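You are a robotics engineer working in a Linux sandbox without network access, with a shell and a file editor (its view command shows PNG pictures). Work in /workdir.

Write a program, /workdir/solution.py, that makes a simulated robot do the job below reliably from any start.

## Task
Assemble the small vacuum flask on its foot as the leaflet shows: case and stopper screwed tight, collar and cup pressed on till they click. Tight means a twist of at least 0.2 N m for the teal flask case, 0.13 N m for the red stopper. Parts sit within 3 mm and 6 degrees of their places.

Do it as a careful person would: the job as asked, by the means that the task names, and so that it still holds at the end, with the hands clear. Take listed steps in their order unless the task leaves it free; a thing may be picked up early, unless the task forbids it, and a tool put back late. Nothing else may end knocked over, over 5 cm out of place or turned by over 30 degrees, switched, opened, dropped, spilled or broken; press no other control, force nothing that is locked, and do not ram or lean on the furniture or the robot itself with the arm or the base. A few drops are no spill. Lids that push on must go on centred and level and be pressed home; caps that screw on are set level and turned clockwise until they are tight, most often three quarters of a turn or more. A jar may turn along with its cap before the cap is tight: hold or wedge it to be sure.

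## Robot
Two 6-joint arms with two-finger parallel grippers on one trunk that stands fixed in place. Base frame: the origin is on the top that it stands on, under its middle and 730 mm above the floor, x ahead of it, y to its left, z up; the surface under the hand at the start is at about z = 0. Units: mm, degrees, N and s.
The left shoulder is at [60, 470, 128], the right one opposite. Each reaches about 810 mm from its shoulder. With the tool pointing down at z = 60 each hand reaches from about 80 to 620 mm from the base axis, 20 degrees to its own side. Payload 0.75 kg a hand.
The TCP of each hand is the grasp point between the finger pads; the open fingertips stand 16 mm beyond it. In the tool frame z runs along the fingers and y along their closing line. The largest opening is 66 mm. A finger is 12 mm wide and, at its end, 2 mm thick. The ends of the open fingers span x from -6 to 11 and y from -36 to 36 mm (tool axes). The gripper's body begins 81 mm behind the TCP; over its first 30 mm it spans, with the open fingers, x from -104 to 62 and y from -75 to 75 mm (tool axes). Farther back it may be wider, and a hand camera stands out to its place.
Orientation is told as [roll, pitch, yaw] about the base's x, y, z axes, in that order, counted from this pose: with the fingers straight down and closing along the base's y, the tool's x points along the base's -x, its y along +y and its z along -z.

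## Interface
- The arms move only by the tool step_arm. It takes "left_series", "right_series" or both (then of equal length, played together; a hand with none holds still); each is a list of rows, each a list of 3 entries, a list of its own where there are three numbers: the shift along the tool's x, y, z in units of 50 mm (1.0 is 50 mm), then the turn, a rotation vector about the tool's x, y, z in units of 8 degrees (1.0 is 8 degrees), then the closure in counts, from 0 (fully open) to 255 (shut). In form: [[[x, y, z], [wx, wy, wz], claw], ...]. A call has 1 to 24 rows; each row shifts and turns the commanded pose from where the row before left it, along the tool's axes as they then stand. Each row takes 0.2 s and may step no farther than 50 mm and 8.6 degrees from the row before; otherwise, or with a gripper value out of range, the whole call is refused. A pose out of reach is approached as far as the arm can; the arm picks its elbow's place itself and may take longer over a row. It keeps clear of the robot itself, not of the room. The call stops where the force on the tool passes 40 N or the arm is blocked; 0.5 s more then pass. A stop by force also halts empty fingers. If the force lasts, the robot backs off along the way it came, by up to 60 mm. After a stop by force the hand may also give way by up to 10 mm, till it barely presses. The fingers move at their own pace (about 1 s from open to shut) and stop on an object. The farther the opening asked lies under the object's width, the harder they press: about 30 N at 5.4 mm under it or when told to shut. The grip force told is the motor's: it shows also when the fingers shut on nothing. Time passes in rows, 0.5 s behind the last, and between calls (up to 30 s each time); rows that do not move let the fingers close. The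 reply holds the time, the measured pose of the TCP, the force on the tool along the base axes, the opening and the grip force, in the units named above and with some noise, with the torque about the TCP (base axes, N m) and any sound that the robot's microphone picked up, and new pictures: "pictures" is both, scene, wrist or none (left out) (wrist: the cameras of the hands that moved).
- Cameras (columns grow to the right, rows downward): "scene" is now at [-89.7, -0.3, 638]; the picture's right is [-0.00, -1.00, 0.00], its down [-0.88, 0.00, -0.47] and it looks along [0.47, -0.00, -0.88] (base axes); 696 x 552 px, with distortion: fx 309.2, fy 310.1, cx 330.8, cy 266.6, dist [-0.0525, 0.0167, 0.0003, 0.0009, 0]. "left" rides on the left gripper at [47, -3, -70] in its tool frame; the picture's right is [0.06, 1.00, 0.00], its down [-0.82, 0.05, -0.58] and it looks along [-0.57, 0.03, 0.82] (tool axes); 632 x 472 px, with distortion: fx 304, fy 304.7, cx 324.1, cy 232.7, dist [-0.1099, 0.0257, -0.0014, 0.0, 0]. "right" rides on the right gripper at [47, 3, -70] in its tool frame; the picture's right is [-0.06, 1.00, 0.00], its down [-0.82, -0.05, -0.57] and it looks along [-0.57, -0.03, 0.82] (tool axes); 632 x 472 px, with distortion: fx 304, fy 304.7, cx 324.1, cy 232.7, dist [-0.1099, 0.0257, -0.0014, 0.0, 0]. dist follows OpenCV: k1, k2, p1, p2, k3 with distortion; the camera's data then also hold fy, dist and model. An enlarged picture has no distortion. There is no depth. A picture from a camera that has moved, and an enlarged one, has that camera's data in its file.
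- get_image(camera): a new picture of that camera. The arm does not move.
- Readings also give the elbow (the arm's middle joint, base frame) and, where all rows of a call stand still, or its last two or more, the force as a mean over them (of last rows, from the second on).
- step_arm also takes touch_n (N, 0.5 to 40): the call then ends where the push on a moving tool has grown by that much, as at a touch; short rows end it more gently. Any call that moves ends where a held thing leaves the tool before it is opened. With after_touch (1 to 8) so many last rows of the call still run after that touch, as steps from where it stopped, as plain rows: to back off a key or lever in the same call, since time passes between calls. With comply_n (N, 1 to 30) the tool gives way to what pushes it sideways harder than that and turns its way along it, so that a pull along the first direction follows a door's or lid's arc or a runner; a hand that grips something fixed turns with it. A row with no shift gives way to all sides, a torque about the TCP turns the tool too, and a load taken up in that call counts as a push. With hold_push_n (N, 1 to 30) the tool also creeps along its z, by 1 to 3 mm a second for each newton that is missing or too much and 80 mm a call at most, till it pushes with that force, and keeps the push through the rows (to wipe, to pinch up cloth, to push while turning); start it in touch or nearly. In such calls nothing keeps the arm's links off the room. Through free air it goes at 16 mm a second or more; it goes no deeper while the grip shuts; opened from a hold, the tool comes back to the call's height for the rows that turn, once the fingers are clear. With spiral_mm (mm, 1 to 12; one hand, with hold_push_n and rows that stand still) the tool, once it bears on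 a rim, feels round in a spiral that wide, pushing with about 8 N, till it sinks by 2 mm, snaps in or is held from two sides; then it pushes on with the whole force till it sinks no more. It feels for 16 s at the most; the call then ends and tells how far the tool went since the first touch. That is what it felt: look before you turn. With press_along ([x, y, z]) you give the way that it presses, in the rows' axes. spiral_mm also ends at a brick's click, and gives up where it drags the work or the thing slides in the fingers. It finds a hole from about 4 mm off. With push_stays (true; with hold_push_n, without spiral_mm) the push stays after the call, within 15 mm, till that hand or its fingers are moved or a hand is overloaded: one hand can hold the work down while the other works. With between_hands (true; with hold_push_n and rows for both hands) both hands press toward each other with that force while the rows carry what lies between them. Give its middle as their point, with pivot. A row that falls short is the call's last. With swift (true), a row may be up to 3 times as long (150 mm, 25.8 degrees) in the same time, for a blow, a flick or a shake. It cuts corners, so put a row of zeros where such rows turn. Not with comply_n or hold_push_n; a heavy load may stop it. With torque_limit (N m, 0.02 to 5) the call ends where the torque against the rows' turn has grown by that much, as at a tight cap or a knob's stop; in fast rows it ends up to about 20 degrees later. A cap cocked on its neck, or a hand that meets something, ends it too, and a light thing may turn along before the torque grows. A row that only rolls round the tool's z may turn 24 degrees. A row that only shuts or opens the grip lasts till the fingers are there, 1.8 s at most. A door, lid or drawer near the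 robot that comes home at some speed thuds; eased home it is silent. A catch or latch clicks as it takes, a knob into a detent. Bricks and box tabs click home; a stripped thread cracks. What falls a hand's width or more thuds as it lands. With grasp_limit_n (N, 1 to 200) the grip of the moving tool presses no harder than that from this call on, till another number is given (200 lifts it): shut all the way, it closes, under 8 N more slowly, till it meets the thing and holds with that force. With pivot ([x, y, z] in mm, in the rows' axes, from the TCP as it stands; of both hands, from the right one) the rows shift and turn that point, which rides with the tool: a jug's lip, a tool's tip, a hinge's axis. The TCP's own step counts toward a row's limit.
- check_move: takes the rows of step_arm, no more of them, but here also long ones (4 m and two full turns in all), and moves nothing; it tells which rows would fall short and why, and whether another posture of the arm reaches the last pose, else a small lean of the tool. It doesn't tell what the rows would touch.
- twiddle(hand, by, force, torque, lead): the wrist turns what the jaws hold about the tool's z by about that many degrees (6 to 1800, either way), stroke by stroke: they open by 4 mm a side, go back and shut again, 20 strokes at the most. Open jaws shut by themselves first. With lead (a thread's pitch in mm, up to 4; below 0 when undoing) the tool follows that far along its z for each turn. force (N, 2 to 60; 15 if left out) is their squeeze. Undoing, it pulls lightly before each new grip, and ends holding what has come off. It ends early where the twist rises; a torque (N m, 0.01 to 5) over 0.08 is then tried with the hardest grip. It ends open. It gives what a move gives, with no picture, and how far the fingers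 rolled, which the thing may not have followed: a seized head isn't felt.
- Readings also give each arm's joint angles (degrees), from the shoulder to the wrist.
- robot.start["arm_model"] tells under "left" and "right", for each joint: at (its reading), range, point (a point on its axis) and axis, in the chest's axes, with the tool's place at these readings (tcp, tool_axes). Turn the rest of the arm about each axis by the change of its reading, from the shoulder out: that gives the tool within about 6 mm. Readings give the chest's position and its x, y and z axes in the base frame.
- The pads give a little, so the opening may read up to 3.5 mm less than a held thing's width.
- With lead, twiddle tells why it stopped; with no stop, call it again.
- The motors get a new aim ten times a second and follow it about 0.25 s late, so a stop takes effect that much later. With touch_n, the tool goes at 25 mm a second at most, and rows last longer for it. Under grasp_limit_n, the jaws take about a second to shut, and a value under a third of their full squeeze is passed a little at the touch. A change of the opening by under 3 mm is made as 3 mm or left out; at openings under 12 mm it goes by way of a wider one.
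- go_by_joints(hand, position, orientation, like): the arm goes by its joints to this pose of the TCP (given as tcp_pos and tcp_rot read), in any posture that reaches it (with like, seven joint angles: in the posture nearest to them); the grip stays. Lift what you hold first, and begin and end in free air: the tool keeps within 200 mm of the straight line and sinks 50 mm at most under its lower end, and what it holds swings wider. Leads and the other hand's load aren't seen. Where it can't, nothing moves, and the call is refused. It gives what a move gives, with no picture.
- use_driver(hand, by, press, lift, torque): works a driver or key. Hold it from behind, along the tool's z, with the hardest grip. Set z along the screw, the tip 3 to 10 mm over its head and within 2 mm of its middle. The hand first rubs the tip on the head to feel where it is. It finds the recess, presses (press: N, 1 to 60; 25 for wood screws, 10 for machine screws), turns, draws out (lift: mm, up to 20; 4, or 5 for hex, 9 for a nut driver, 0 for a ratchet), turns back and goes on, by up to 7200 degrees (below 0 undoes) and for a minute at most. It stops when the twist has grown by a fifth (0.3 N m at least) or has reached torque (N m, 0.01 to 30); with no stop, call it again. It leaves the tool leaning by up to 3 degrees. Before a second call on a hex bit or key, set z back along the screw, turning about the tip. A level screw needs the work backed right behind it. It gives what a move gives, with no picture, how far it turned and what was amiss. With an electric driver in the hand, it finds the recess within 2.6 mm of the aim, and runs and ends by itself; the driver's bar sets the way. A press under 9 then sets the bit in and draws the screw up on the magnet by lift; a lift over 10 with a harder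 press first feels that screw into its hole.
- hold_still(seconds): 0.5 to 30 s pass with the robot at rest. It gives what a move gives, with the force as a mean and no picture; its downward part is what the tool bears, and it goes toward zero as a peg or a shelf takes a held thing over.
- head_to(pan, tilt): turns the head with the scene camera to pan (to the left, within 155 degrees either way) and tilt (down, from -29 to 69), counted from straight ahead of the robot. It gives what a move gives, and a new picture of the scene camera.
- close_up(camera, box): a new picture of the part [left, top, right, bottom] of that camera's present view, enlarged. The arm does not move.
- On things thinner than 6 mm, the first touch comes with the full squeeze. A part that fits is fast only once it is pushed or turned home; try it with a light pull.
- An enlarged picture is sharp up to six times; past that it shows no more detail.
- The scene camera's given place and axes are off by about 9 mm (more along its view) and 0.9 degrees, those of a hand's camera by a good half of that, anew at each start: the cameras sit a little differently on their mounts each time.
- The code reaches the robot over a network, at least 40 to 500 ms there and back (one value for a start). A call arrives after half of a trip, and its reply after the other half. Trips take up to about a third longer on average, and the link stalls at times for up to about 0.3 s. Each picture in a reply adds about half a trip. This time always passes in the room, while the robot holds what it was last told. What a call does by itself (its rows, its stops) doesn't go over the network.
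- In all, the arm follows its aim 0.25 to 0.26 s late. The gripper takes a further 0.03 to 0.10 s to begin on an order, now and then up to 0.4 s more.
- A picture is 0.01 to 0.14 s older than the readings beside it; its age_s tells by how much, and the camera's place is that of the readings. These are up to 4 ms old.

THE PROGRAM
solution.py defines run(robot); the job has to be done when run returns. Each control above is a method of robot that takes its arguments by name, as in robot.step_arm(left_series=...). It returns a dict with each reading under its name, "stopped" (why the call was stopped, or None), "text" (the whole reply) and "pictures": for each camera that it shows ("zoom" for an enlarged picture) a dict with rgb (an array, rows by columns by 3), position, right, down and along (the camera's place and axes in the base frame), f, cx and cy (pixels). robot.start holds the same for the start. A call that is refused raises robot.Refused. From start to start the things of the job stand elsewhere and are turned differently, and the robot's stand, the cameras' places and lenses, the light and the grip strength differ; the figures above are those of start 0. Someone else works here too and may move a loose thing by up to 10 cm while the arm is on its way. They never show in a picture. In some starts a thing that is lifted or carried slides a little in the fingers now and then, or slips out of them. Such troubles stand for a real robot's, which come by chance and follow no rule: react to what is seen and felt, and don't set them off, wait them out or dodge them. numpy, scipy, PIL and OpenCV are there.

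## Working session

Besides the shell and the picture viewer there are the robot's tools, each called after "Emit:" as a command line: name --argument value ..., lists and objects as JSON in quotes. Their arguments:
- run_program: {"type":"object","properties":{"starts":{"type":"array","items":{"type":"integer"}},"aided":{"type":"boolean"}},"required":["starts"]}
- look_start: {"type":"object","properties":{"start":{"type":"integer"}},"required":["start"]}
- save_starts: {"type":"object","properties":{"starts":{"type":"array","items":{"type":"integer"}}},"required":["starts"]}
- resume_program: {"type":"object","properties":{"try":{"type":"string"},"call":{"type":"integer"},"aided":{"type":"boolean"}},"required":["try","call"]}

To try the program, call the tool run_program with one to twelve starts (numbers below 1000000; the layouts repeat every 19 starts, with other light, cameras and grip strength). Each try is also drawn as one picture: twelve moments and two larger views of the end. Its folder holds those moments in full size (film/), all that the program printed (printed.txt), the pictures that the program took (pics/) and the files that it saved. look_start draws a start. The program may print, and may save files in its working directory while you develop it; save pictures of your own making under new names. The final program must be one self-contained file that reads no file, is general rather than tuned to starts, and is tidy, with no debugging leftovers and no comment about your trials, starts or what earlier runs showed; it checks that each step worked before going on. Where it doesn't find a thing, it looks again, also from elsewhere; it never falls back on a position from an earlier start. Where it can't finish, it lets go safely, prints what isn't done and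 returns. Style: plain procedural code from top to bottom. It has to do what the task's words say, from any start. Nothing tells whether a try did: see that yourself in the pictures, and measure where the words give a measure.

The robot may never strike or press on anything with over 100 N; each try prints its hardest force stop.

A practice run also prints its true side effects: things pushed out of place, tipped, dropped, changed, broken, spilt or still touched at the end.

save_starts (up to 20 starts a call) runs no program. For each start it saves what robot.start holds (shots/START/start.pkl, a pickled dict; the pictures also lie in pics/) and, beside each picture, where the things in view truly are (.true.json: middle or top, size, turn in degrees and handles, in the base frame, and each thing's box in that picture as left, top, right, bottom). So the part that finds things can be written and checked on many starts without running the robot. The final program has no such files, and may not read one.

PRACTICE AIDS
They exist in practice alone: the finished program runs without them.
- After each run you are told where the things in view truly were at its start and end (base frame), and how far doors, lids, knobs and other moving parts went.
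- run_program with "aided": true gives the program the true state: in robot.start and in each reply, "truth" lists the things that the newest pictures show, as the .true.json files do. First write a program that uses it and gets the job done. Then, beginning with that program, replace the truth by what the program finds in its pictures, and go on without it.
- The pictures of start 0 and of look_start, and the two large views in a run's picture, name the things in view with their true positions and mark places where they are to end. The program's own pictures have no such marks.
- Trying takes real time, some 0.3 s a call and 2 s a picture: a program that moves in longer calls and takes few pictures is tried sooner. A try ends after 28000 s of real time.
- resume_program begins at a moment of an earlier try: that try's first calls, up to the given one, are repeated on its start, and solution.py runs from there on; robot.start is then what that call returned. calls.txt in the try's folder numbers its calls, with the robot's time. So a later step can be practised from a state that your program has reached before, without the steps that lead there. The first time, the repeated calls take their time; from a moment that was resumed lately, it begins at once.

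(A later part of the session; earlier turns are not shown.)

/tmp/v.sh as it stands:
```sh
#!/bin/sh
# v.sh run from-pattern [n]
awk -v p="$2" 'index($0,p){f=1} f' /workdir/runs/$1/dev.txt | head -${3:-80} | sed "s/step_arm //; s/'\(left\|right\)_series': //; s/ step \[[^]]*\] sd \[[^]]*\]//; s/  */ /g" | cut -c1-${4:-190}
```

```bash
cd /workdir && /tmp/v.sh 027_start5 "> tighten" 500 210 | grep -v "^ #.*{[0-9]*} at \[" | sed 's/tcp .* T / T /' | head -150
```

```text
> tighten case
 021@292 right case share 0.70 n 431 surprise 0.9 est-true [ -5.84 -13.23 1.78] tilt 0.2/0
 022@295 right case share 0.74 n 427 surprise 0.9 est-true [ -5.79 -13.16 1.82] tilt 0.2/0
 023@304 right foot share 0.86 n 174 surprise 1.1 est-true [ 1.65 -2.09 -2.63] tilt 0.2/0
 024@304 right case share 0.75 n 423 surprise 1.6 est-true [ -4.82 -12.13 1.76] tilt 0.3/0
 #307 498.6s r {2, 'grasp_limit_n': 18} at [302.9 -72.8 206.4] F [0.2, 0.6, 4.3] open 44.2 grip 15.6 
 #308 503.9s r {20, 'hold_push_n': 3, 'torque_limit': 0.3} at [303.4 -72.9 203.1] F [-2.3, -4.2, 0.0] open 43.7 grip 15.8 
 #309 508.7s r {20, 'hold_push_n': 3, 'torque_limit': 0.3} at [303.6 -72.3 201.8] F [-0.2, -2.0, 10.0] open 43.4 grip 16.0 
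 #310 513.5s r {20, 'hold_push_n': 3, 'torque_limit': 0.3} at [303. -72.3 201.1] F [-0.8, -1.7, 0.3] open 43.4 grip 15.1 
 025@315 right foot share 0.87 n 172 surprise 0.8 est-true [ 2.07 -2.13 -2.81] tilt 0.1/0
 026@315 right case share 0.75 n 422 surprise 0.8 est-true [ 6.12 -13.77 1.76] tilt 0.2/0
 #317 530.3s r {2, 'grasp_limit_n': 18} at [301.6 -71.9 207.2] F [-0.8, -1.2, 0.5] open 44.5 grip 16.2 
 #318 535.1s r {20, 'hold_push_n': 3, 'torque_limit': 0.3} at [302.4 -71.7 206. ] F [1.1, 1.4, 4.5] open 44.5 grip 16.1 
 #319 539.9s r {20, 'hold_push_n': 3, 'torque_limit': 0.3} at [303.4 -72.4 204.8] F [0.8, -1.2, 4.3] open 44.5 grip 16.5 
 #320 544.8s r {20, 'hold_push_n': 3, 'torque_limit': 0.3} at [302.8 -72. 203.6] F [-0.3, -3.0, 1.5] open 44.5 grip 16.8 
 027@325 right foot share 0.92 n 175 surprise 0.8 est-true [ 2.09 -2.1 -2.83] tilt 0.1/0
 028@325 right case share 0.78 n 422 surprise 0.7 est-true [14.14 -5.91 2.58] tilt 0.2/0
 #327 561.3s r {2, 'grasp_limit_n': 18} at [302.9 -72.1 204.6] F [-2.7, -2.7, -0.3] open 43.9 grip 15.6 
 #328 566.1s r {20, 'hold_push_n': 3, 'torque_limit': 0.3} at [304.5 -72.3 202.3] F [-0.1, -3.2, 0.1] open 43.4 grip 15.9 
 #329 571.0s r {20, 'hold_push_n': 3, 'torque_limit': 0.3} at [304.1 -72.6 201.4] F [0.9, 0.2, 2.7] open 43.4 grip 15.9 
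 #330 575.8s r {20, 'hold_push_n': 3, 'torque_limit': 0.3} at [303.3 -71. 199.8] F [-1.2, -1.4, 6.8] open 43.4 grip 16.0 
 029@335 right foot share 0.92 n 178 surprise 0.8 est-true [ 2.26 -2. -2.75] tilt 0.1/0
 030@335 right case share 0.76 n 400 surprise 0.7 est-true [10.15 6.16 2.66] tilt 0.3/0
 #337 592.6s r {2, 'grasp_limit_n': 18} at [303.3 -73.4 203. ] F [-0.7, -1.3, 0.6] open 44.2 grip 16.1 
 #338 597.4s r {20, 'hold_push_n': 3, 'torque_limit': 0.3} at [303.9 -72.1 201.1] F [-0.1, 0.1, 8.8] open 43.9 grip 15.3 
 #339 602.5s r {20, 'hold_push_n': 3, 'torque_limit': 0.3} at [302.6 -72.2 200.5] F [-1.6, -1.9, 0.2] open 43.9 grip 16.3 stopped in row 18 (right hand): the torque grew by the amount asked; the commanded pose 
 #340 604.2s r {20, 'hold_push_n': 3, 'torque_limit': 0.3} at [302.8 -71.7 200.4] F [-1.9, -2.1, -1.6] open 43.9 grip 16.0 stopped in row 5 (right hand): the torque grew by the amount asked; the commanded pose 
 j6 22.5  T [0.01, 0.03, 0.08] [([309.0, -59.0, 105.0], -131.0, 1), ([300.0, -70.0, 16.0], -92.0, 1)] 
 j6 22.3  T [0.01, 0.04, -0.02] [([308.0, -59.0, 106.0], -131.0, 1), ([300.0, -70.0, 16.0], -92.0, 1)] 
 j6 22.0  T [-0.02, 0.02, 0.0] [([308.0, -59.0, 106.0], -131.0, 1), ([300.0, -70.0, 16.0], -91.0, 1)] 
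 j6 21.1  T [-0.03, 0.04, -0.03] [([308.0, -59.0, 106.0], -130.0, 1), ([300.0, -70.0, 16.0], -90.0, 1)] 
 j6 20.9  T [-0.03, 0.02, -0.01] [([308.0, -59.0, 106.0], -130.0, 1), ([300.0, -70.0, 16.0], -90.0, 1)] 
 j6 20.1  T [0.06, 0.09, -0.03] [([308.0, -59.0, 106.0], -129.0, 1), ([300.0, -70.0, 16.0], -89.0, 1)] 
 j6 19.4  T [0.15, 0.07, -0.07] [([308.0, -59.0, 106.0], -128.0, 1), ([300.0, -70.0, 16.0], -89.0, 1)] 
 j6 18.9  T [0.05, 0.06, -0.09] [([308.0, -59.0, 106.0], -128.0, 1), ([300.0, -70.0, 16.0], -88.0, 1)] 
 j6 18.6  T [0.05, 0.02, -0.13] [([308.0, -59.0, 106.0], -127.0, 1), ([300.0, -70.0, 16.0], -88.0, 1)] 
 j6 18.2  T [-0.01, 0.04, -0.12] [([308.0, -59.0, 106.0], -127.0, 1), ([300.0, -70.0, 16.0], -88.0, 1)] 
 j6 17.4  T [0.01, 0.04, -0.13] [([308.0, -59.0, 106.0], -127.0, 1), ([300.0, -70.0, 16.0], -88.0, 1)] 
 j6 17.2  T [0.02, 0.0, -0.18] [([308.0, -59.0, 106.0], -127.0, 1), ([300.0, -70.0, 16.0], -88.0, 1)] 
 j6 16.4  T [0.01, 0.0, -0.14] [([308.0, -59.0, 106.0], -127.0, 1), ([300.0, -70.0, 16.0], -88.0, 1)] 
 j6 15.8  T [0.0, 0.01, -0.18] [([308.0, -58.0, 106.0], -127.0, 1), ([300.0, -70.0, 16.0], -88.0, 1)] 
 j6 15.2  T [-0.02, 0.02, -0.23] [([308.0, -58.0, 106.0], -127.0, 1), ([300.0, -70.0, 16.0], -88.0, 1)] 
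 j6 15.2  T [0.03, 0.04, -0.17] [([308.0, -58.0, 106.0], -127.0, 1), ([300.0, -70.0, 16.0], -88.0, 1)] 
 j6 15.3  T [0.01, 0.03, -0.06] [([308.0, -58.0, 106.0], -127.0, 1), ([300.0, -70.0, 16.0], -88.0, 1)] 
 j6 15.7  T [0.02, 0.03, 0.02] [([308.0, -58.0, 106.0], -128.0, 1), ([300.0, -70.0, 16.0], -88.0, 1)] 
 j6 16.5  T [0.07, 0.02, 0.05] [([308.0, -59.0, 106.0], -129.0, 1), ([300.0, -70.0, 16.0], -89.0, 1)] 
 j6 16.9  T [0.03, 0.02, 0.03] [([308.0, -59.0, 106.0], -129.0, 1), ([300.0, -70.0, 16.0], -90.0, 1)] 
 j6 17.7  T [0.02, 0.07, 0.03] [([309.0, -59.0, 106.0], -130.0, 1), ([300.0, -70.0, 16.0], -90.0, 1)] 
 j6 18.0  T [0.05, 0.04, 0.01] [([309.0, -59.0, 106.0], -130.0, 1), ([300.0, -70.0, 16.0], -91.0, 1)] 
 j6 18.7  T [-0.08, -0.06, 0.03] [([309.0, -59.0, 106.0], -131.0, 1), ([300.0, -70.0, 16.0], -91.0, 1)] 
 j6 19.0  T [-0.02, 0.12, 0.13] [([309.0, -59.0, 106.0], -131.0, 1), ([300.0, -70.0, 16.0], -92.0, 1)] 
 j6 19.2  T [-0.02, 0.11, 0.2] [([309.0, -59.0, 106.0], -131.0, 1), ([300.0, -70.0, 16.0], -92.0, 1)] 
 j6 19.5  T [-0.06, -0.14, 0.24] [([309.0, -59.0, 106.0], -132.0, 1), ([300.0, -70.0, 16.0], -92.0, 1)] 
 j6 19.8  T [-0.02, -0.09, 0.33] [([309.0, -59.0, 106.0], -132.0, 1), ([300.0, -70.0, 16.0], -92.0, 1)] 
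 j6 20.0  T [-0.01, -0.08, 0.36] [([309.0, -59.0, 106.0], -132.0, 1), ([300.0, -70.0, 16.0], -92.0, 1)] 
 j6 21.0  T [0.04, -0.09, 0.32] [([309.0, -59.0, 106.0], -132.0, 1), ([300.0, -70.0, 16.0], -92.0, 1)] 
 j6 21.6  T [-0.03, 0.02, 0.31] [([309.0, -59.0, 106.0], -132.0, 1), ([300.0, -70.0, 16.0], -92.0, 1)] 
 j6 22.3  T [0.04, 0.0, 0.3] [([309.0, -59.0, 106.0], -132.0, 1), ([300.0, -70.0, 16.0], -92.0, 1)] 
 j6 22.9  T [0.04, -0.12, 0.3] [([309.0, -59.0, 106.0], -132.0, 1), ([300.0, -70.0, 17.0], -92.0, 1)] 
 j6 23.4  T [-0.21, -0.01, 0.28] [([309.0, -59.0, 106.0], -132.0, 2), ([300.0, -70.0, 17.0], -92.0, 2)] 
 j6 24.1  T [-0.04, -0.11, 0.31] [([309.0, -59.0, 106.0], -132.0, 2), ([300.0, -70.0, 17.0], -92.0, 2)] 
 j6 24.7  T [0.0, -0.08, 0.32] [([309.0, -59.0, 106.0], -132.0, 2), ([300.0, -70.0, 17.0], -92.0, 2)] 
 031@381 right foot share 0.93 n 174 surprise 0.8 est-true [ 2.06 -3.02 -2.73] tilt 0.1/0
 032@381 right case share 0.68 n 403 surprise 1.2 est-true [ -5.57 -12.25 2.7 ] tilt 0.3/0
< tighten None cpu 2.4
> survey
< survey [] cpu 0.3
> plan_move collar
< plan_move {'part': 'collar', 'width': 49, 'dislike': 0.0, 'tilt': 10, 'opening': 66, 'hand': 'right', 'turn': 190, 'cost': np.float64(0.9438097804121638)} cpu 0.1
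> pick
 033@390 right collar share 0.91 n 297 surprise 0.8 est-true [-0.56 -0.87 0.05] tilt 0.0/0
 034@393 right collar share 0.93 n 295 surprise 1.2 est-true [-0.71 -1.02 -0.1 ] tilt 0.0/0
 #396 671.8s r {2, 'grasp_limit_n': 15} at [ 152.8 -301.3 27.9] F [1.3, 1.2, 4.8] open 47.1 grip 12.7 
 035@397 right collar share 0.92 n 275 surprise 0.7 est-true [-0.28 -0.99 -0.49] tilt 0.1/0
 036@399 right collar share 0.89 n 275 surprise 0.3 est-true [ 0.13 -0.55 0.15] tilt 0.4/0
< pick None cpu 0.8
> place
 #400 682.4s r {22} at seat+[ 1.1 -0.7 34.2] 0.3deg F [-2.7, -3.3, -1.9] open 47.1 grip 12.4 
 037@401 right collar share 0.86 n 277 surprise 0.6 est-true [ 2.53 -4.9 2.23] tilt 0.2/0
 038@401 right foot share 0.93 n 80 surprise 1.0 est-true [ 2.49 -2.93 -3.44] tilt 0.0/0
 039@401 right seal share 0.79 n 34 surprise 4.0 est-true [ 2.48 -3.1 -0.84] tilt 0.8/0
 040@401 right case share 0.70 n 356 surprise 0.6 est-true [ -5.78 -11.99 2.85] tilt 0.4/0
 #402 685.3s r {1} at seat+[ 0.6 2.2 32.1] 0.3deg F [0.9, 2.2, 1.5] open 47.1 grip 12.3 
 #403 686.3s r {1} at seat+[ 0.3 1.2 22.3] 0.2deg F [2.0, 4.4, 1.7] open 47.3 grip 12.4 
> lower right collar 16 1.2
 #404 687.3s r {1} at seat+[-0.6 0.1 20.3] 0.5deg F [1.9, 4.1, 1.2] open 47.3 grip 12.5 
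 #405 688.3s r {1} at seat+[-0.1 -0.6 17.7] 0.6deg F [2.7, 3.3, 0.4] open 47.3 grip 13.3 
 #406 689.3s r {1} at seat+[-0.1 -0.6 15.8] 0.6deg F [3.9, 4.7, 1.3] open 47.3 grip 12.5 
< lower 15.849027340489727 cpu 0.0
 041@407 right collar share 0.87 n 276 surprise 0.5 est-true [ 1.93 -3.19 3.13] tilt 0.6/1
 042@407 right foot share 0.93 n 111 surprise 0.8 est-true [ 2.29 -2.17 -2.94] tilt 0.1/0
 044@407 right case share 0.65 n 339 surprise 0.9 est-true [ -5.87 -11.95 3.08] tilt 0.4/0
> lower right collar 12.5 0.8
 #408 692.0s r {1} at seat+[-0. -1. 15.9] 0.6deg F [1.3, 2.4, 0.5] open 47.1 grip 12.3 
 #409 693.0s r {1} at seat+[-0.7 0.2 15.9] 0.5deg F [0.9, 1.4, 0.0] open 47.3 grip 12.5 
 #410 694.0s r {1} at seat+[ 0.1 0.9 14.7] 0.3deg F [2.2, 3.6, 2.9] open 47.3 grip 13.1 
 #411 695.1s r {1} at seat+[-0.4 0.4 14. ] 0.4deg F [2.1, 2.4, 2.1] open 47.1 grip 11.9 
 #412 696.1s r {1} at seat+[-0.4 -0.4 11.7] 0.4deg F [3.2, 4.8, 1.7] open 47.3 grip 12.9 
< lower 11.683723461421692 cpu 0.0
 #413 697.1s r {1} at seat+[-0.2 -0.4 11. ] 0.4deg F [2.7, 3.9, 1.8] open 47.1 grip 12.7 
> lower right collar 0.5 1.2
 #414 698.1s r {1} at seat+[ 0.4 -0.1 8.7] 0.3deg F [1.9, 3.6, 1.6] open 47.1 grip 12.8 
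 #415 699.1s r {1} at seat+[0.4 0.3 6.7] 0.2deg F [2.3, 2.9, 1.6] open 47.1 grip 12.2 
 #416 700.1s r {1} at seat+[0.5 0.3 3.3] 0.2deg F [3.4, 3.3, 0.9] open 47.1 grip 12.4 
 #417 701.2s r {1} at seat+[0.7 0.4 1.4] 0.1deg F [2.4, 3.6, 3.2] open 47.3 grip 12.5 
 #418 702.2s r {1} at seat+[0.8 0.5 1.4] 0.2deg F [1.3, 3.5, 4.7] open 47.3 grip 12.8 
 #419 703.2s r {1} at seat+[0.7 0.4 1.2] 0.3deg F [2.1, 3.5, 5.1] open 47.3 grip 12.5 
< lower 1.2487807032760827 cpu 0.0
down 1.2487807032760827 [0.73 0.45 1.25] 0.30808166793801894
 045@420 right collar share 0.91 n 278 surprise 0.3 est-true [ 1.68 -3.2 2.68] tilt 0.3/0
 046@420 right foot share 0.95 n 98 surprise 0.7 est-true [ 2.43 -2.25 -1.74] tilt 0.1/0
 047@423 right foot share 0.92 n 133 surprise 1.0 est-true [ 2.73 -2.42 -2.95] tilt 0.1/0
 048@423 right collar share 0.86 n 295 surprise 0.3 est-true [ 1.61 -3.52 2.57] tilt 0.4/0
< place None cpu 2.7
> press_home collar
 049@427 right collar share 0.88 n 283 surprise 0.5 est-true [ 1.72 -4.11 2.35] tilt 0.5/0
 050@431 right collar share 0.88 n 286 surprise 0.4 est-true [ 1.76 -3.98 2.33] tilt 0.5/0
 #434 731.8s r {10, 'hold_push_n': 8} at [302.6 -74.9 222.4] F [3.0, 3.5, 9.5] open 36.4 grip 0.0 
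{'stopped': None, 'time_s': 731.8, 'head pan, tilt': [0.1, 63.0], 'pictures': {}}
 j6 2.6  T [-0.13, 0.05, -0.02] [([301.0, -70.0, 194.0], 163.0, 0), ([300.0, -70.0, 15.0], -91.0, 0)] 
 #435 734.6s r {10, 'hold_push_n': 14} at [302.4 -75.1 221.9] F [1.6, 3.3, 15.5] open 36.4 grip 0.0 
{'stopped': None, 'time_s': 734.6, 'head pan, tilt': [0.1, 63.0], 'pictures': {}}
 j6 2.5  T [-0.15, 0.14, -0.04] [([301.0, -70.0, 193.0], 163.0, 2), ([300.0, -70.0, 15.0], -91.0, 0)] 
 #436 737.4s r {10, 'hold_push_n': 20} at [302.3 -74.8 221.5] F [1.0, 1.7, 21.2] open 36.4 grip 0.1 heard: snap
{'stopped': None, 'time_s': 737.4, 'head pan, tilt': [0.1, 63.0], 'heard': 'snap', 'pictures': {}}
 j6 2.5  T [-0.21, 0.16, 0.04] [([301.0, -69.0, 192.0], 163.0, 0), ([300.0, -70.0, 15.0], -91.0, 0)] 
 #437 740.2s r {10, 'hold_push_n': 30} at [302.3 -74.4 221.5] F [0.1, 1.5, 32.7] open 36.4 grip 0.1 
{'stopped': None, 'time_s': 740.2, 'head pan, tilt': [0.1, 63.0], 'pictures': {}}
 j6 2.4  T [-0.28, 0.23, 0.03] [([301.0, -69.0, 192.0], 163.0, 0), ([300.0, -70.0, 15.0], -91.0, 0)] 
 051@441 right foot share 0.91 n 181 surprise 0.9 est-true [ 2.19 -2.99 -3.19] tilt 0.1/0
 052@441 right collar share 0.81 n 293 surprise 1.0 est-true [ 2.2 -3.53 2.37] tilt 0.7/0
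< press_home None cpu 0.7
> survey
< survey [] cpu 0.3
> plan_move stopper
< plan_move {'part': 'stopper', 'width': 37, 'dislike': 0.3333333333333333, 'tilt': 30, 'opening': 55, 'hand': 'left', 'turn': 280, 'cost': np.float64(1.5378735323968613)} cpu 0.1
> pick
 053@450 left stopper share 0.69 n 210 surprise 1.5 est-true [ 3.85 -3.77 -0.43] tilt 1.5/0
 054@453 left stopper share 0.64 n 203 surprise 1.4 est-true [ 3.59 -3.7 -0.14] tilt 1.7/0
 #460 773.4s l {2, 'grasp_limit_n': 15} at [403.3 -4.5 34.6] F [1.1, -2.0, -0.6] open 36.9 grip 12.6 
 055@461 left stopper share 0.58 n 181 surprise 1.9 est-true [ 2.79 -3.66 0. ] tilt 2.2/0
 056@463 left stopper share 0.59 n 206 surprise 0.8 est-true [ 3.29 -3.66 0.89] tilt 2.4/0
< pick None cpu 1.0
> place
 #464 781.1s l {11} at seat+[-1.2 2. 29.6] 0.4deg F [3.0, -6.2, 1.8] open 36.4 grip 16.2 
 057@465 left stopper share 0.64 n 194 surprise 0.2 est-true [ 2.68 -2.08 1.99] tilt 0.9/1
 059@465 left case share 0.56 n 153 surprise 1.3 est-true [-5.23 -8.99 3.1 ] tilt 1.1/0
 060@465 left collar share 0.84 n 241 surprise 3.9 est-true [ 2.81 -0.94 1.29] tilt 0.7/0
 #466 784.0s l {1} at seat+[-1.3 0. 36.5] 0.6deg F [2.3, -5.7, 2.4] open 36.4 grip 15.8 
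 #467 785.2s l {2} at seat+[-0.4 0.9 28.7] 0.1deg F [-0.3, 1.4, 0.1] open 36.4 grip 15.9 
```

```bash
cd /workdir && /tmp/v.sh 027_start5 "> lower left stopper 0.5" 500 190 | grep -v "^ #.*{[0-9]*} at \[" | sed 's/tcp .* T / T /; s/, (\[300.*//; s/.hold_push_n.: 3, //' | awk 'NR<110 || /cup/ || f; /plan_move cup/{f=1}' | cut -c1-175 | grep -v "foot share" | head -190
```

```text
> lower left stopper 0.5 1.2
 #479 798.2s l {1} at seat+[-0.6 1.6 11.2] 0.8deg F [2.7, -4.9, 1.6] open 36.4 grip 16.2 
 #480 799.3s l {1} at seat+[ 0.5 -0.4 13.3] 1.6deg F [0.8, -2.4, -0.1] open 36.4 grip 15.6 
 #481 800.3s l {1} at seat+[-0.3 1.2 9.7] 1.6deg F [2.3, -5.5, 2.1] open 36.4 grip 15.8 
 #482 801.3s l {1} at seat+[-1.2 2.7 8.5] 1.7deg F [2.9, -5.4, 3.8] open 36.4 grip 16.1 
 #483 802.3s l {1} at seat+[-0.5 0.8 8.4] 2.4deg F [3.3, -5.1, 1.8] open 36.7 grip 16.0 
 #484 803.5s l {1} at seat+[-1.1 2.1 8.4] 2.9deg F [1.9, -3.2, 2.3] open 36.4 grip 15.8 
 #485 804.6s l {1} at seat+[-0.6 0.9 8.8] 3.3deg F [2.3, -3.0, -0.9] open 36.4 grip 15.5 
 #486 805.7s l {1} at seat+[-1. 1.4 8.5] 3.9deg F [0.0, -2.1, 4.1] open 36.4 grip 16.2 
 #487 806.7s l {1} at seat+[-1.4 2.2 8.5] 4.0deg F [2.7, -4.2, 7.3] open 36.4 grip 15.5 
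< lower 8.537203407858414 cpu 0.1
down 8.537203407858414 [-1.36 2.17 8.54] 4.0382743029824395
 065@488 left stopper share 0.64 n 166 surprise 0.6 est-true [ 2.4 -4.12 3.01] tilt 0.2/1
 068@491 left stopper share 0.73 n 190 surprise 1.9 est-true [ 2.71 -4.36 2.21] tilt 1.5/0
< place None cpu 2.3
> tighten stopper
 069@495 right stopper share 0.69 n 209 surprise 0.7 est-true [ 1.85 -3.55 2.36] tilt 1.7/0
 070@499 right stopper share 0.74 n 209 surprise 1.0 est-true [ 2.2 -3.54 2.31] tilt 1.7/0
 072@503 right stopper share 0.72 n 209 surprise 1.4 est-true [ 2.7 -3.12 2.35] tilt 0.6/0
 #510 846.8s r {2, 'grasp_limit_n': 14} at [302.8 -71.8 233.5] F [1.5, 1.1, -0.1] open 36.7 grip 11.2 
 #511 851.6s r {20, 'torque_limit': 0.2} at [302.6 -73.3 232.7] F [0.4, -0.4, 1.8] open 36.7 grip 12.0 
 #512 856.4s r {20, 'torque_limit': 0.2} at [301.9 -74. 231.4] F [-0.8, -1.3, 0.1] open 36.7 grip 11.7 
 #513 861.2s r {20, 'torque_limit': 0.2} at [301.5 -72.7 229.5] F [0.0, 0.0, 1.6] open 36.7 grip 12.0 
 074@518 right stopper share 0.68 n 208 surprise 1.0 est-true [ 3.01 -3.18 2.1 ] tilt 0.6/0
 #521 879.0s r {2, 'grasp_limit_n': 14} at [303.3 -72.5 231.1] F [-1.0, -2.0, 0.3] open 36.9 grip 11.5 
 #522 883.8s r {20, 'torque_limit': 0.2} at [304.7 -71.9 230.2] F [-1.1, -3.0, 2.2] open 36.9 grip 11.7 
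 #523 888.6s r {20, 'torque_limit': 0.2} at [304. -72.3 229.1] F [-2.4, -2.8, -0.4] open 36.9 grip 11.7 
 #524 893.4s r {20, 'torque_limit': 0.2} at [304. -71.9 227.9] F [1.0, 1.6, 0.9] open 36.7 grip 11.8 
 076@529 right stopper share 0.68 n 209 surprise 0.8 est-true [ 2.96 -3.13 2.69] tilt 0.6/0
 #533 912.3s r {2, 'grasp_limit_n': 14} at [303.5 -72.1 230.7] F [1.8, 2.7, -0.3] open 36.9 grip 12.6 
 #534 917.1s r {20, 'torque_limit': 0.2} at [303. -73.2 229.4] F [0.6, 1.5, 9.0] open 37.2 grip 12.7 
 #535 921.9s r {20, 'torque_limit': 0.2} at [302.7 -72.3 227.7] F [0.7, 1.9, 11.0] open 36.9 grip 12.3 
 #536 926.7s r {20, 'torque_limit': 0.2} at [302.3 -72.7 226.1] F [0.7, 1.5, 4.5] open 37.2 grip 12.9 
 078@541 right stopper share 0.70 n 185 surprise 0.9 est-true [ 2.94 -2.99 2.02] tilt 0.5/0
 #544 944.5s r {2, 'grasp_limit_n': 14} at [304.5 -72.9 226.6] F [-2.1, -3.0, 0.5] open 36.7 grip 12.4 
 #545 949.3s r {20, 'torque_limit': 0.2} at [305.3 -72.3 225.4] F [-2.1, -1.6, 8.4] open 36.7 grip 12.4 
 #546 954.9s r {20, 'torque_limit': 0.2} at [303.6 -72.2 224.9] F [-3.1, -3.0, -0.5] open 36.7 grip 12.0 
 #547 957.8s r {20, 'torque_limit': 0.2} at [302.7 -72.1 224.4] F [-1.4, -2.2, -2.1] open 36.7 grip 12.5 stopped in row 7 (right hand): the torque grew by the amount asked;
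 #548 965.1s r {20, 'torque_limit': 0.2} at [300.9 -72.5 223.9] F [-2.1, -2.6, 0.2] open 36.4 grip 11.6 
 080@553 right stopper share 0.63 n 194 surprise 0.6 est-true [ 2.92 -3.09 2.75] tilt 0.3/0
 #556 981.5s r {2, 'grasp_limit_n': 14} at [303.9 -72.1 224.7] F [-1.5, -2.2, -0.3] open 36.7 grip 12.5 
 #557 982.9s r {20, 'torque_limit': 0.2} at [304. -71.8 224.5] F [-1.8, -1.5, -0.5] open 36.4 grip 12.1 stopped in row 3 (right hand): the torque grew by the amount asked; 
 #558 990.9s r {20, 'torque_limit': 0.2} at [303.7 -72.4 223.7] F [-1.4, -2.2, 0.3] open 36.4 grip 12.8 
 082@562 right stopper share 0.75 n 177 surprise 0.2 est-true [ 3.04 -3.12 2.6 ] tilt 0.3/0
 #565 1001.0s r {2, 'grasp_limit_n': 14} at [302.5 -72. 225.2] F [0.6, -1.1, 4.5] open 36.7 grip 11.7 
 #566 1002.3s r {20, 'torque_limit': 0.2} at [303. -71.9 225. ] F [-1.8, -2.6, -3.8] open 36.7 grip 11.6 stopped in row 3 (right hand): the torque grew by the amount asked;
 #567 1009.9s r {20, 'torque_limit': 0.2} at [303.5 -71.6 224.3] F [-1.3, -2.0, 5.9] open 36.7 grip 11.8 
 084@571 right stopper share 0.72 n 177 surprise 0.3 est-true [ 3.11 -3.02 2.76] tilt 0.2/0
 #574 1019.6s r {2, 'grasp_limit_n': 14} at [303.5 -72.6 225.5] F [-2.9, -2.5, 0.8] open 36.7 grip 11.9 
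 #575 1020.9s r {20, 'torque_limit': 0.2} at [303.5 -72.6 225.5] F [-0.5, -1.3, -0.5] open 36.9 grip 12.1 stopped in row 3 (right hand): the torque grew by the amount asked
 #576 1028.5s r {20, 'torque_limit': 0.2} at [304.1 -71.9 224.7] F [1.7, 4.6, 13.8] open 36.9 grip 12.4 
 086@580 right stopper share 0.77 n 178 surprise 0.2 est-true [ 3.05 -2.99 2.69] tilt 0.2/0
 #583 1038.3s r {2, 'grasp_limit_n': 14} at [303.2 -72.9 224.6] F [-0.9, -0.9, 2.7] open 36.9 grip 11.7 
 #584 1040.8s r {20, 'torque_limit': 0.2} at [303. -73.2 222.3] F [-0.9, -0.8, -3.7] open 36.7 grip 12.8 stopped in row 6 (right hand): the torque grew by the amount asked;
 #585 1048.8s r {20, 'torque_limit': 0.2} at [302.8 -73.2 221.6] F [-1.6, -3.6, 0.3] open 36.7 grip 13.7 
 088@590 right stopper share 0.67 n 178 surprise 0.7 est-true [ 3.09 -3.39 2.4 ] tilt 0.3/0
< tighten None cpu 3.0
> survey
< survey [] cpu 0.3
> plan_move cup
< plan_move {'part': 'cup', 'width': 59, 'dislike': 0.0, 'tilt': 10, 'opening': 66, 'hand': 'right', 'turn': 50, 'cost': np.float64(0.57682639539179)} cpu 0.1
> pick
 089@599 right cup share 0.74 n 254 surprise 1.7 est-true [-0.4 -3.57 1.54] tilt 0.5/0
 090@601 right cup share 0.80 n 249 surprise 1.3 est-true [-0.63 -3.55 0.98] tilt 0.4/0
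 #604 1077.8s r {2, 'grasp_limit_n': 15} at [ 323.7 -207.1 36.2] F [0.1, -0.1, 3.8] open 58.2 grip 12.2 
 091@605 right cup share 0.88 n 237 surprise 0.7 est-true [-0.55 -3.48 0.2 ] tilt 0.2/0
 092@607 right cup share 0.89 n 236 surprise 0.8 est-true [-0.53 -3.49 0.79] tilt 0.4/0
< pick None cpu 1.5
> place
 093@609 right cup share 0.79 n 236 surprise 0.6 est-true [ 1.1 -4.65 2.13] tilt 0.3/0
 095@609 right collar share 0.92 n 118 surprise 1.9 est-true [ 2.36 -3.75 2.12] tilt 0.3/0
 096@609 right stopper share 0.74 n 177 surprise 2.4 est-true [ 2.35 -3.81 2.74] tilt 0.3/0
 #610 1090.5s r {5} at seat+[-0.8 -0.5 72.9] 0.4deg F [3.0, 4.3, 2.7] open 58.2 grip 12.4 
 #611 1091.6s r {1} at seat+[-0.7 -0.8 66. ] 0.2deg F [2.4, 3.5, 2.2] open 58.2 grip 13.2 
> lower right cup 60 1.2
 #612 1092.6s r {1} at seat+[-1.2 -0.7 62.5] 0.3deg F [2.4, 3.4, 1.8] open 58.2 grip 12.2 
 #613 1093.7s r {1} at seat+[ 0.7 -0.5 60.8] 0.2deg F [1.3, 1.9, 0.0] open 58.2 grip 12.3 
 #614 1094.7s r {1} at seat+[ 0.8 -0.9 58.8] 0.4deg F [2.5, 5.1, 1.8] open 58.2 grip 12.7 
< lower 58.831470368556666 cpu 0.0
 097@615 right cup share 0.80 n 236 surprise 0.4 est-true [ 2.2 -3.89 2.02] tilt 0.3/1
 099@615 right collar share 0.96 n 23 surprise 2.3 est-true [ 2.23 -3.28 1.47] tilt 2.0/0
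> lower right cup 56.5 0.8
 #616 1097.7s r {1} at seat+[-0.6 -0.7 58.1] 0.3deg F [1.7, 1.8, 0.4] open 58.2 grip 12.6 
 #617 1098.7s r {1} at seat+[ 0.2 0.2 58.5] 0.0deg F [1.5, 2.6, 1.8] open 58.2 grip 12.4 
 #618 1099.7s r {1} at seat+[ 0.3 0.9 55.8] 0.1deg F [2.6, 4.5, 2.6] open 58.2 grip 12.5 
< lower 55.77880687284724 cpu 0.0
 #619 1101.3s r {1} at seat+[-1.1 -1. 55.4] 0.4deg F [1.3, 2.6, 0.6] open 57.7 grip 14.6 
 #620 1102.3s r {1} at seat+[-0.1 -0.5 55.9] 0.2deg F [0.6, 1.6, 0.5] open 57.7 grip 15.2 
 #621 1103.3s r {1} at seat+[-0. -0.3 56. ] 0.1deg F [2.0, 2.8, 1.2] open 57.7 grip 15.3 
> lower right cup 0.5 1.2
 #622 1104.7s r {3} at seat+[ 0.7 0.6 42.4] 0.2deg F [2.4, 5.1, 1.4] open 57.7 grip 14.5 
 #623 1106.0s r {2} at seat+[ 0.4 -0. 31.6] 0.2deg F [3.2, 4.1, 2.7] open 57.7 grip 14.8 
 #624 1107.2s r {2} at seat+[-0. -0.5 23. ] 0.2deg F [2.7, 4.2, 1.8] open 57.7 grip 15.5 
 #625 1108.2s r {1} at seat+[ 0.1 -0.2 16.1] 0.1deg F [2.4, 4.5, 1.9] open 57.7 grip 14.5 
 #626 1109.2s r {1} at seat+[-0. -0.3 9.9] 0.2deg F [3.5, 5.0, 1.1] open 57.7 grip 14.7 
 #627 1110.2s r {1} at seat+[-0.2 -0.8 4.6] 0.2deg F [2.9, 3.9, 1.5] open 57.7 grip 14.6 
 #628 1111.3s r {1} at seat+[-0.9 -0.5 3.1] 0.3deg F [3.0, 3.3, 2.6] open 57.7 grip 15.0 
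 #629 1112.3s r {1} at seat+[-0.5 -0.1 3. ] 0.5deg F [2.7, 3.3, 6.5] open 57.7 grip 15.3 
 #630 1113.4s r {1} at seat+[-0.4 0.3 2.9] 0.8deg F [2.1, 2.6, 7.4] open 57.7 grip 14.7 
< lower 2.8530244020840883 cpu 0.1
down 2.8530244020840883 [-0.41 0.29 2.85] 0.834214975856599
 101@631 right cup share 0.85 n 235 surprise 0.2 est-true [ 1.94 -3.04 2.22] tilt 0.4/0
 104@634 right cup share 0.83 n 248 surprise 0.7 est-true [ 1.97 -3.73 2.94] tilt 0.6/0
< place None cpu 3.8
> press_home cup
 105@638 right cup share 0.86 n 247 surprise 1.3 est-true [ 1.95 -4.37 3.83] tilt 0.6/0
 106@641 right cup share 0.92 n 217 surprise 1.0 est-true [ 2.09 -4.02 3.44] tilt 0.5/0
 #644 1141.6s r {10, 'hold_push_n': 8} at [300.8 -75.4 241.5] F [2.6, 3.6, 9.8] open 20.3 grip 0.1 
{'stopped': None, 'time_s': 1141.6, 'head pan, tilt': [0.1, 63.0], 'pictures': {}}
 j6 2.5  T [-0.12, 0.05, -0.01] [([300.0, -71.0, 195.0], 24.0, 1)
 #645 1144.4s r {10, 'hold_push_n': 14} at [300.3 -75.6 240.8] F [2.3, 4.1, 15.3] open 20.3 grip 0.1 heard: snap
{'stopped': None, 'time_s': 1144.4, 'head pan, tilt': [0.1, 63.0], 'heard': 'snap', 'pictures': {}}
 j6 2.4  T [-0.18, 0.07, -0.02] [([300.0, -71.0, 194.0], 24.0, 0)
 #646 1147.2s r {10, 'hold_push_n': 20} at [300.1 -75.7 240.9] F [1.6, 2.8, 21.9] open 20.3 grip 0.2 
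{'stopped': None, 'time_s': 1147.2, 'head pan, tilt': [0.1, 63.0], 'pictures': {}}
 j6 2.4  T [-0.21, 0.1, -0.02] [([300.0, -71.0, 194.0], 24.0, 0)
 #647 1150.0s r {10, 'hold_push_n': 30} at [300.3 -75.3 240.9] F [0.4, 0.5, 32.4] open 20.3 grip 0.1 
{'stopped': None, 'time_s': 1150.0, 'head pan, tilt': [0.1, 63.0], 'pictures': {}}
 j6 2.4  T [-0.23, 0.14, 0.0] [([300.0, -70.0, 194.0], 24.0, 0)
 108@651 right cup share 0.81 n 254 surprise 0.8 est-true [ 2.1 -3.26 3.42] tilt 0.5/0
< press_home None cpu 0.7
> survey
< survey [] cpu 0.3
 #658 1164.7s head_to r {'pan': 0, 'tilt': 63} at [ 251.6 -470.3 279.7] F [2.5, 0.3, 1.2] open 60.3 grip 0.1 
```

View /workdir/runs/027_start5/film.png

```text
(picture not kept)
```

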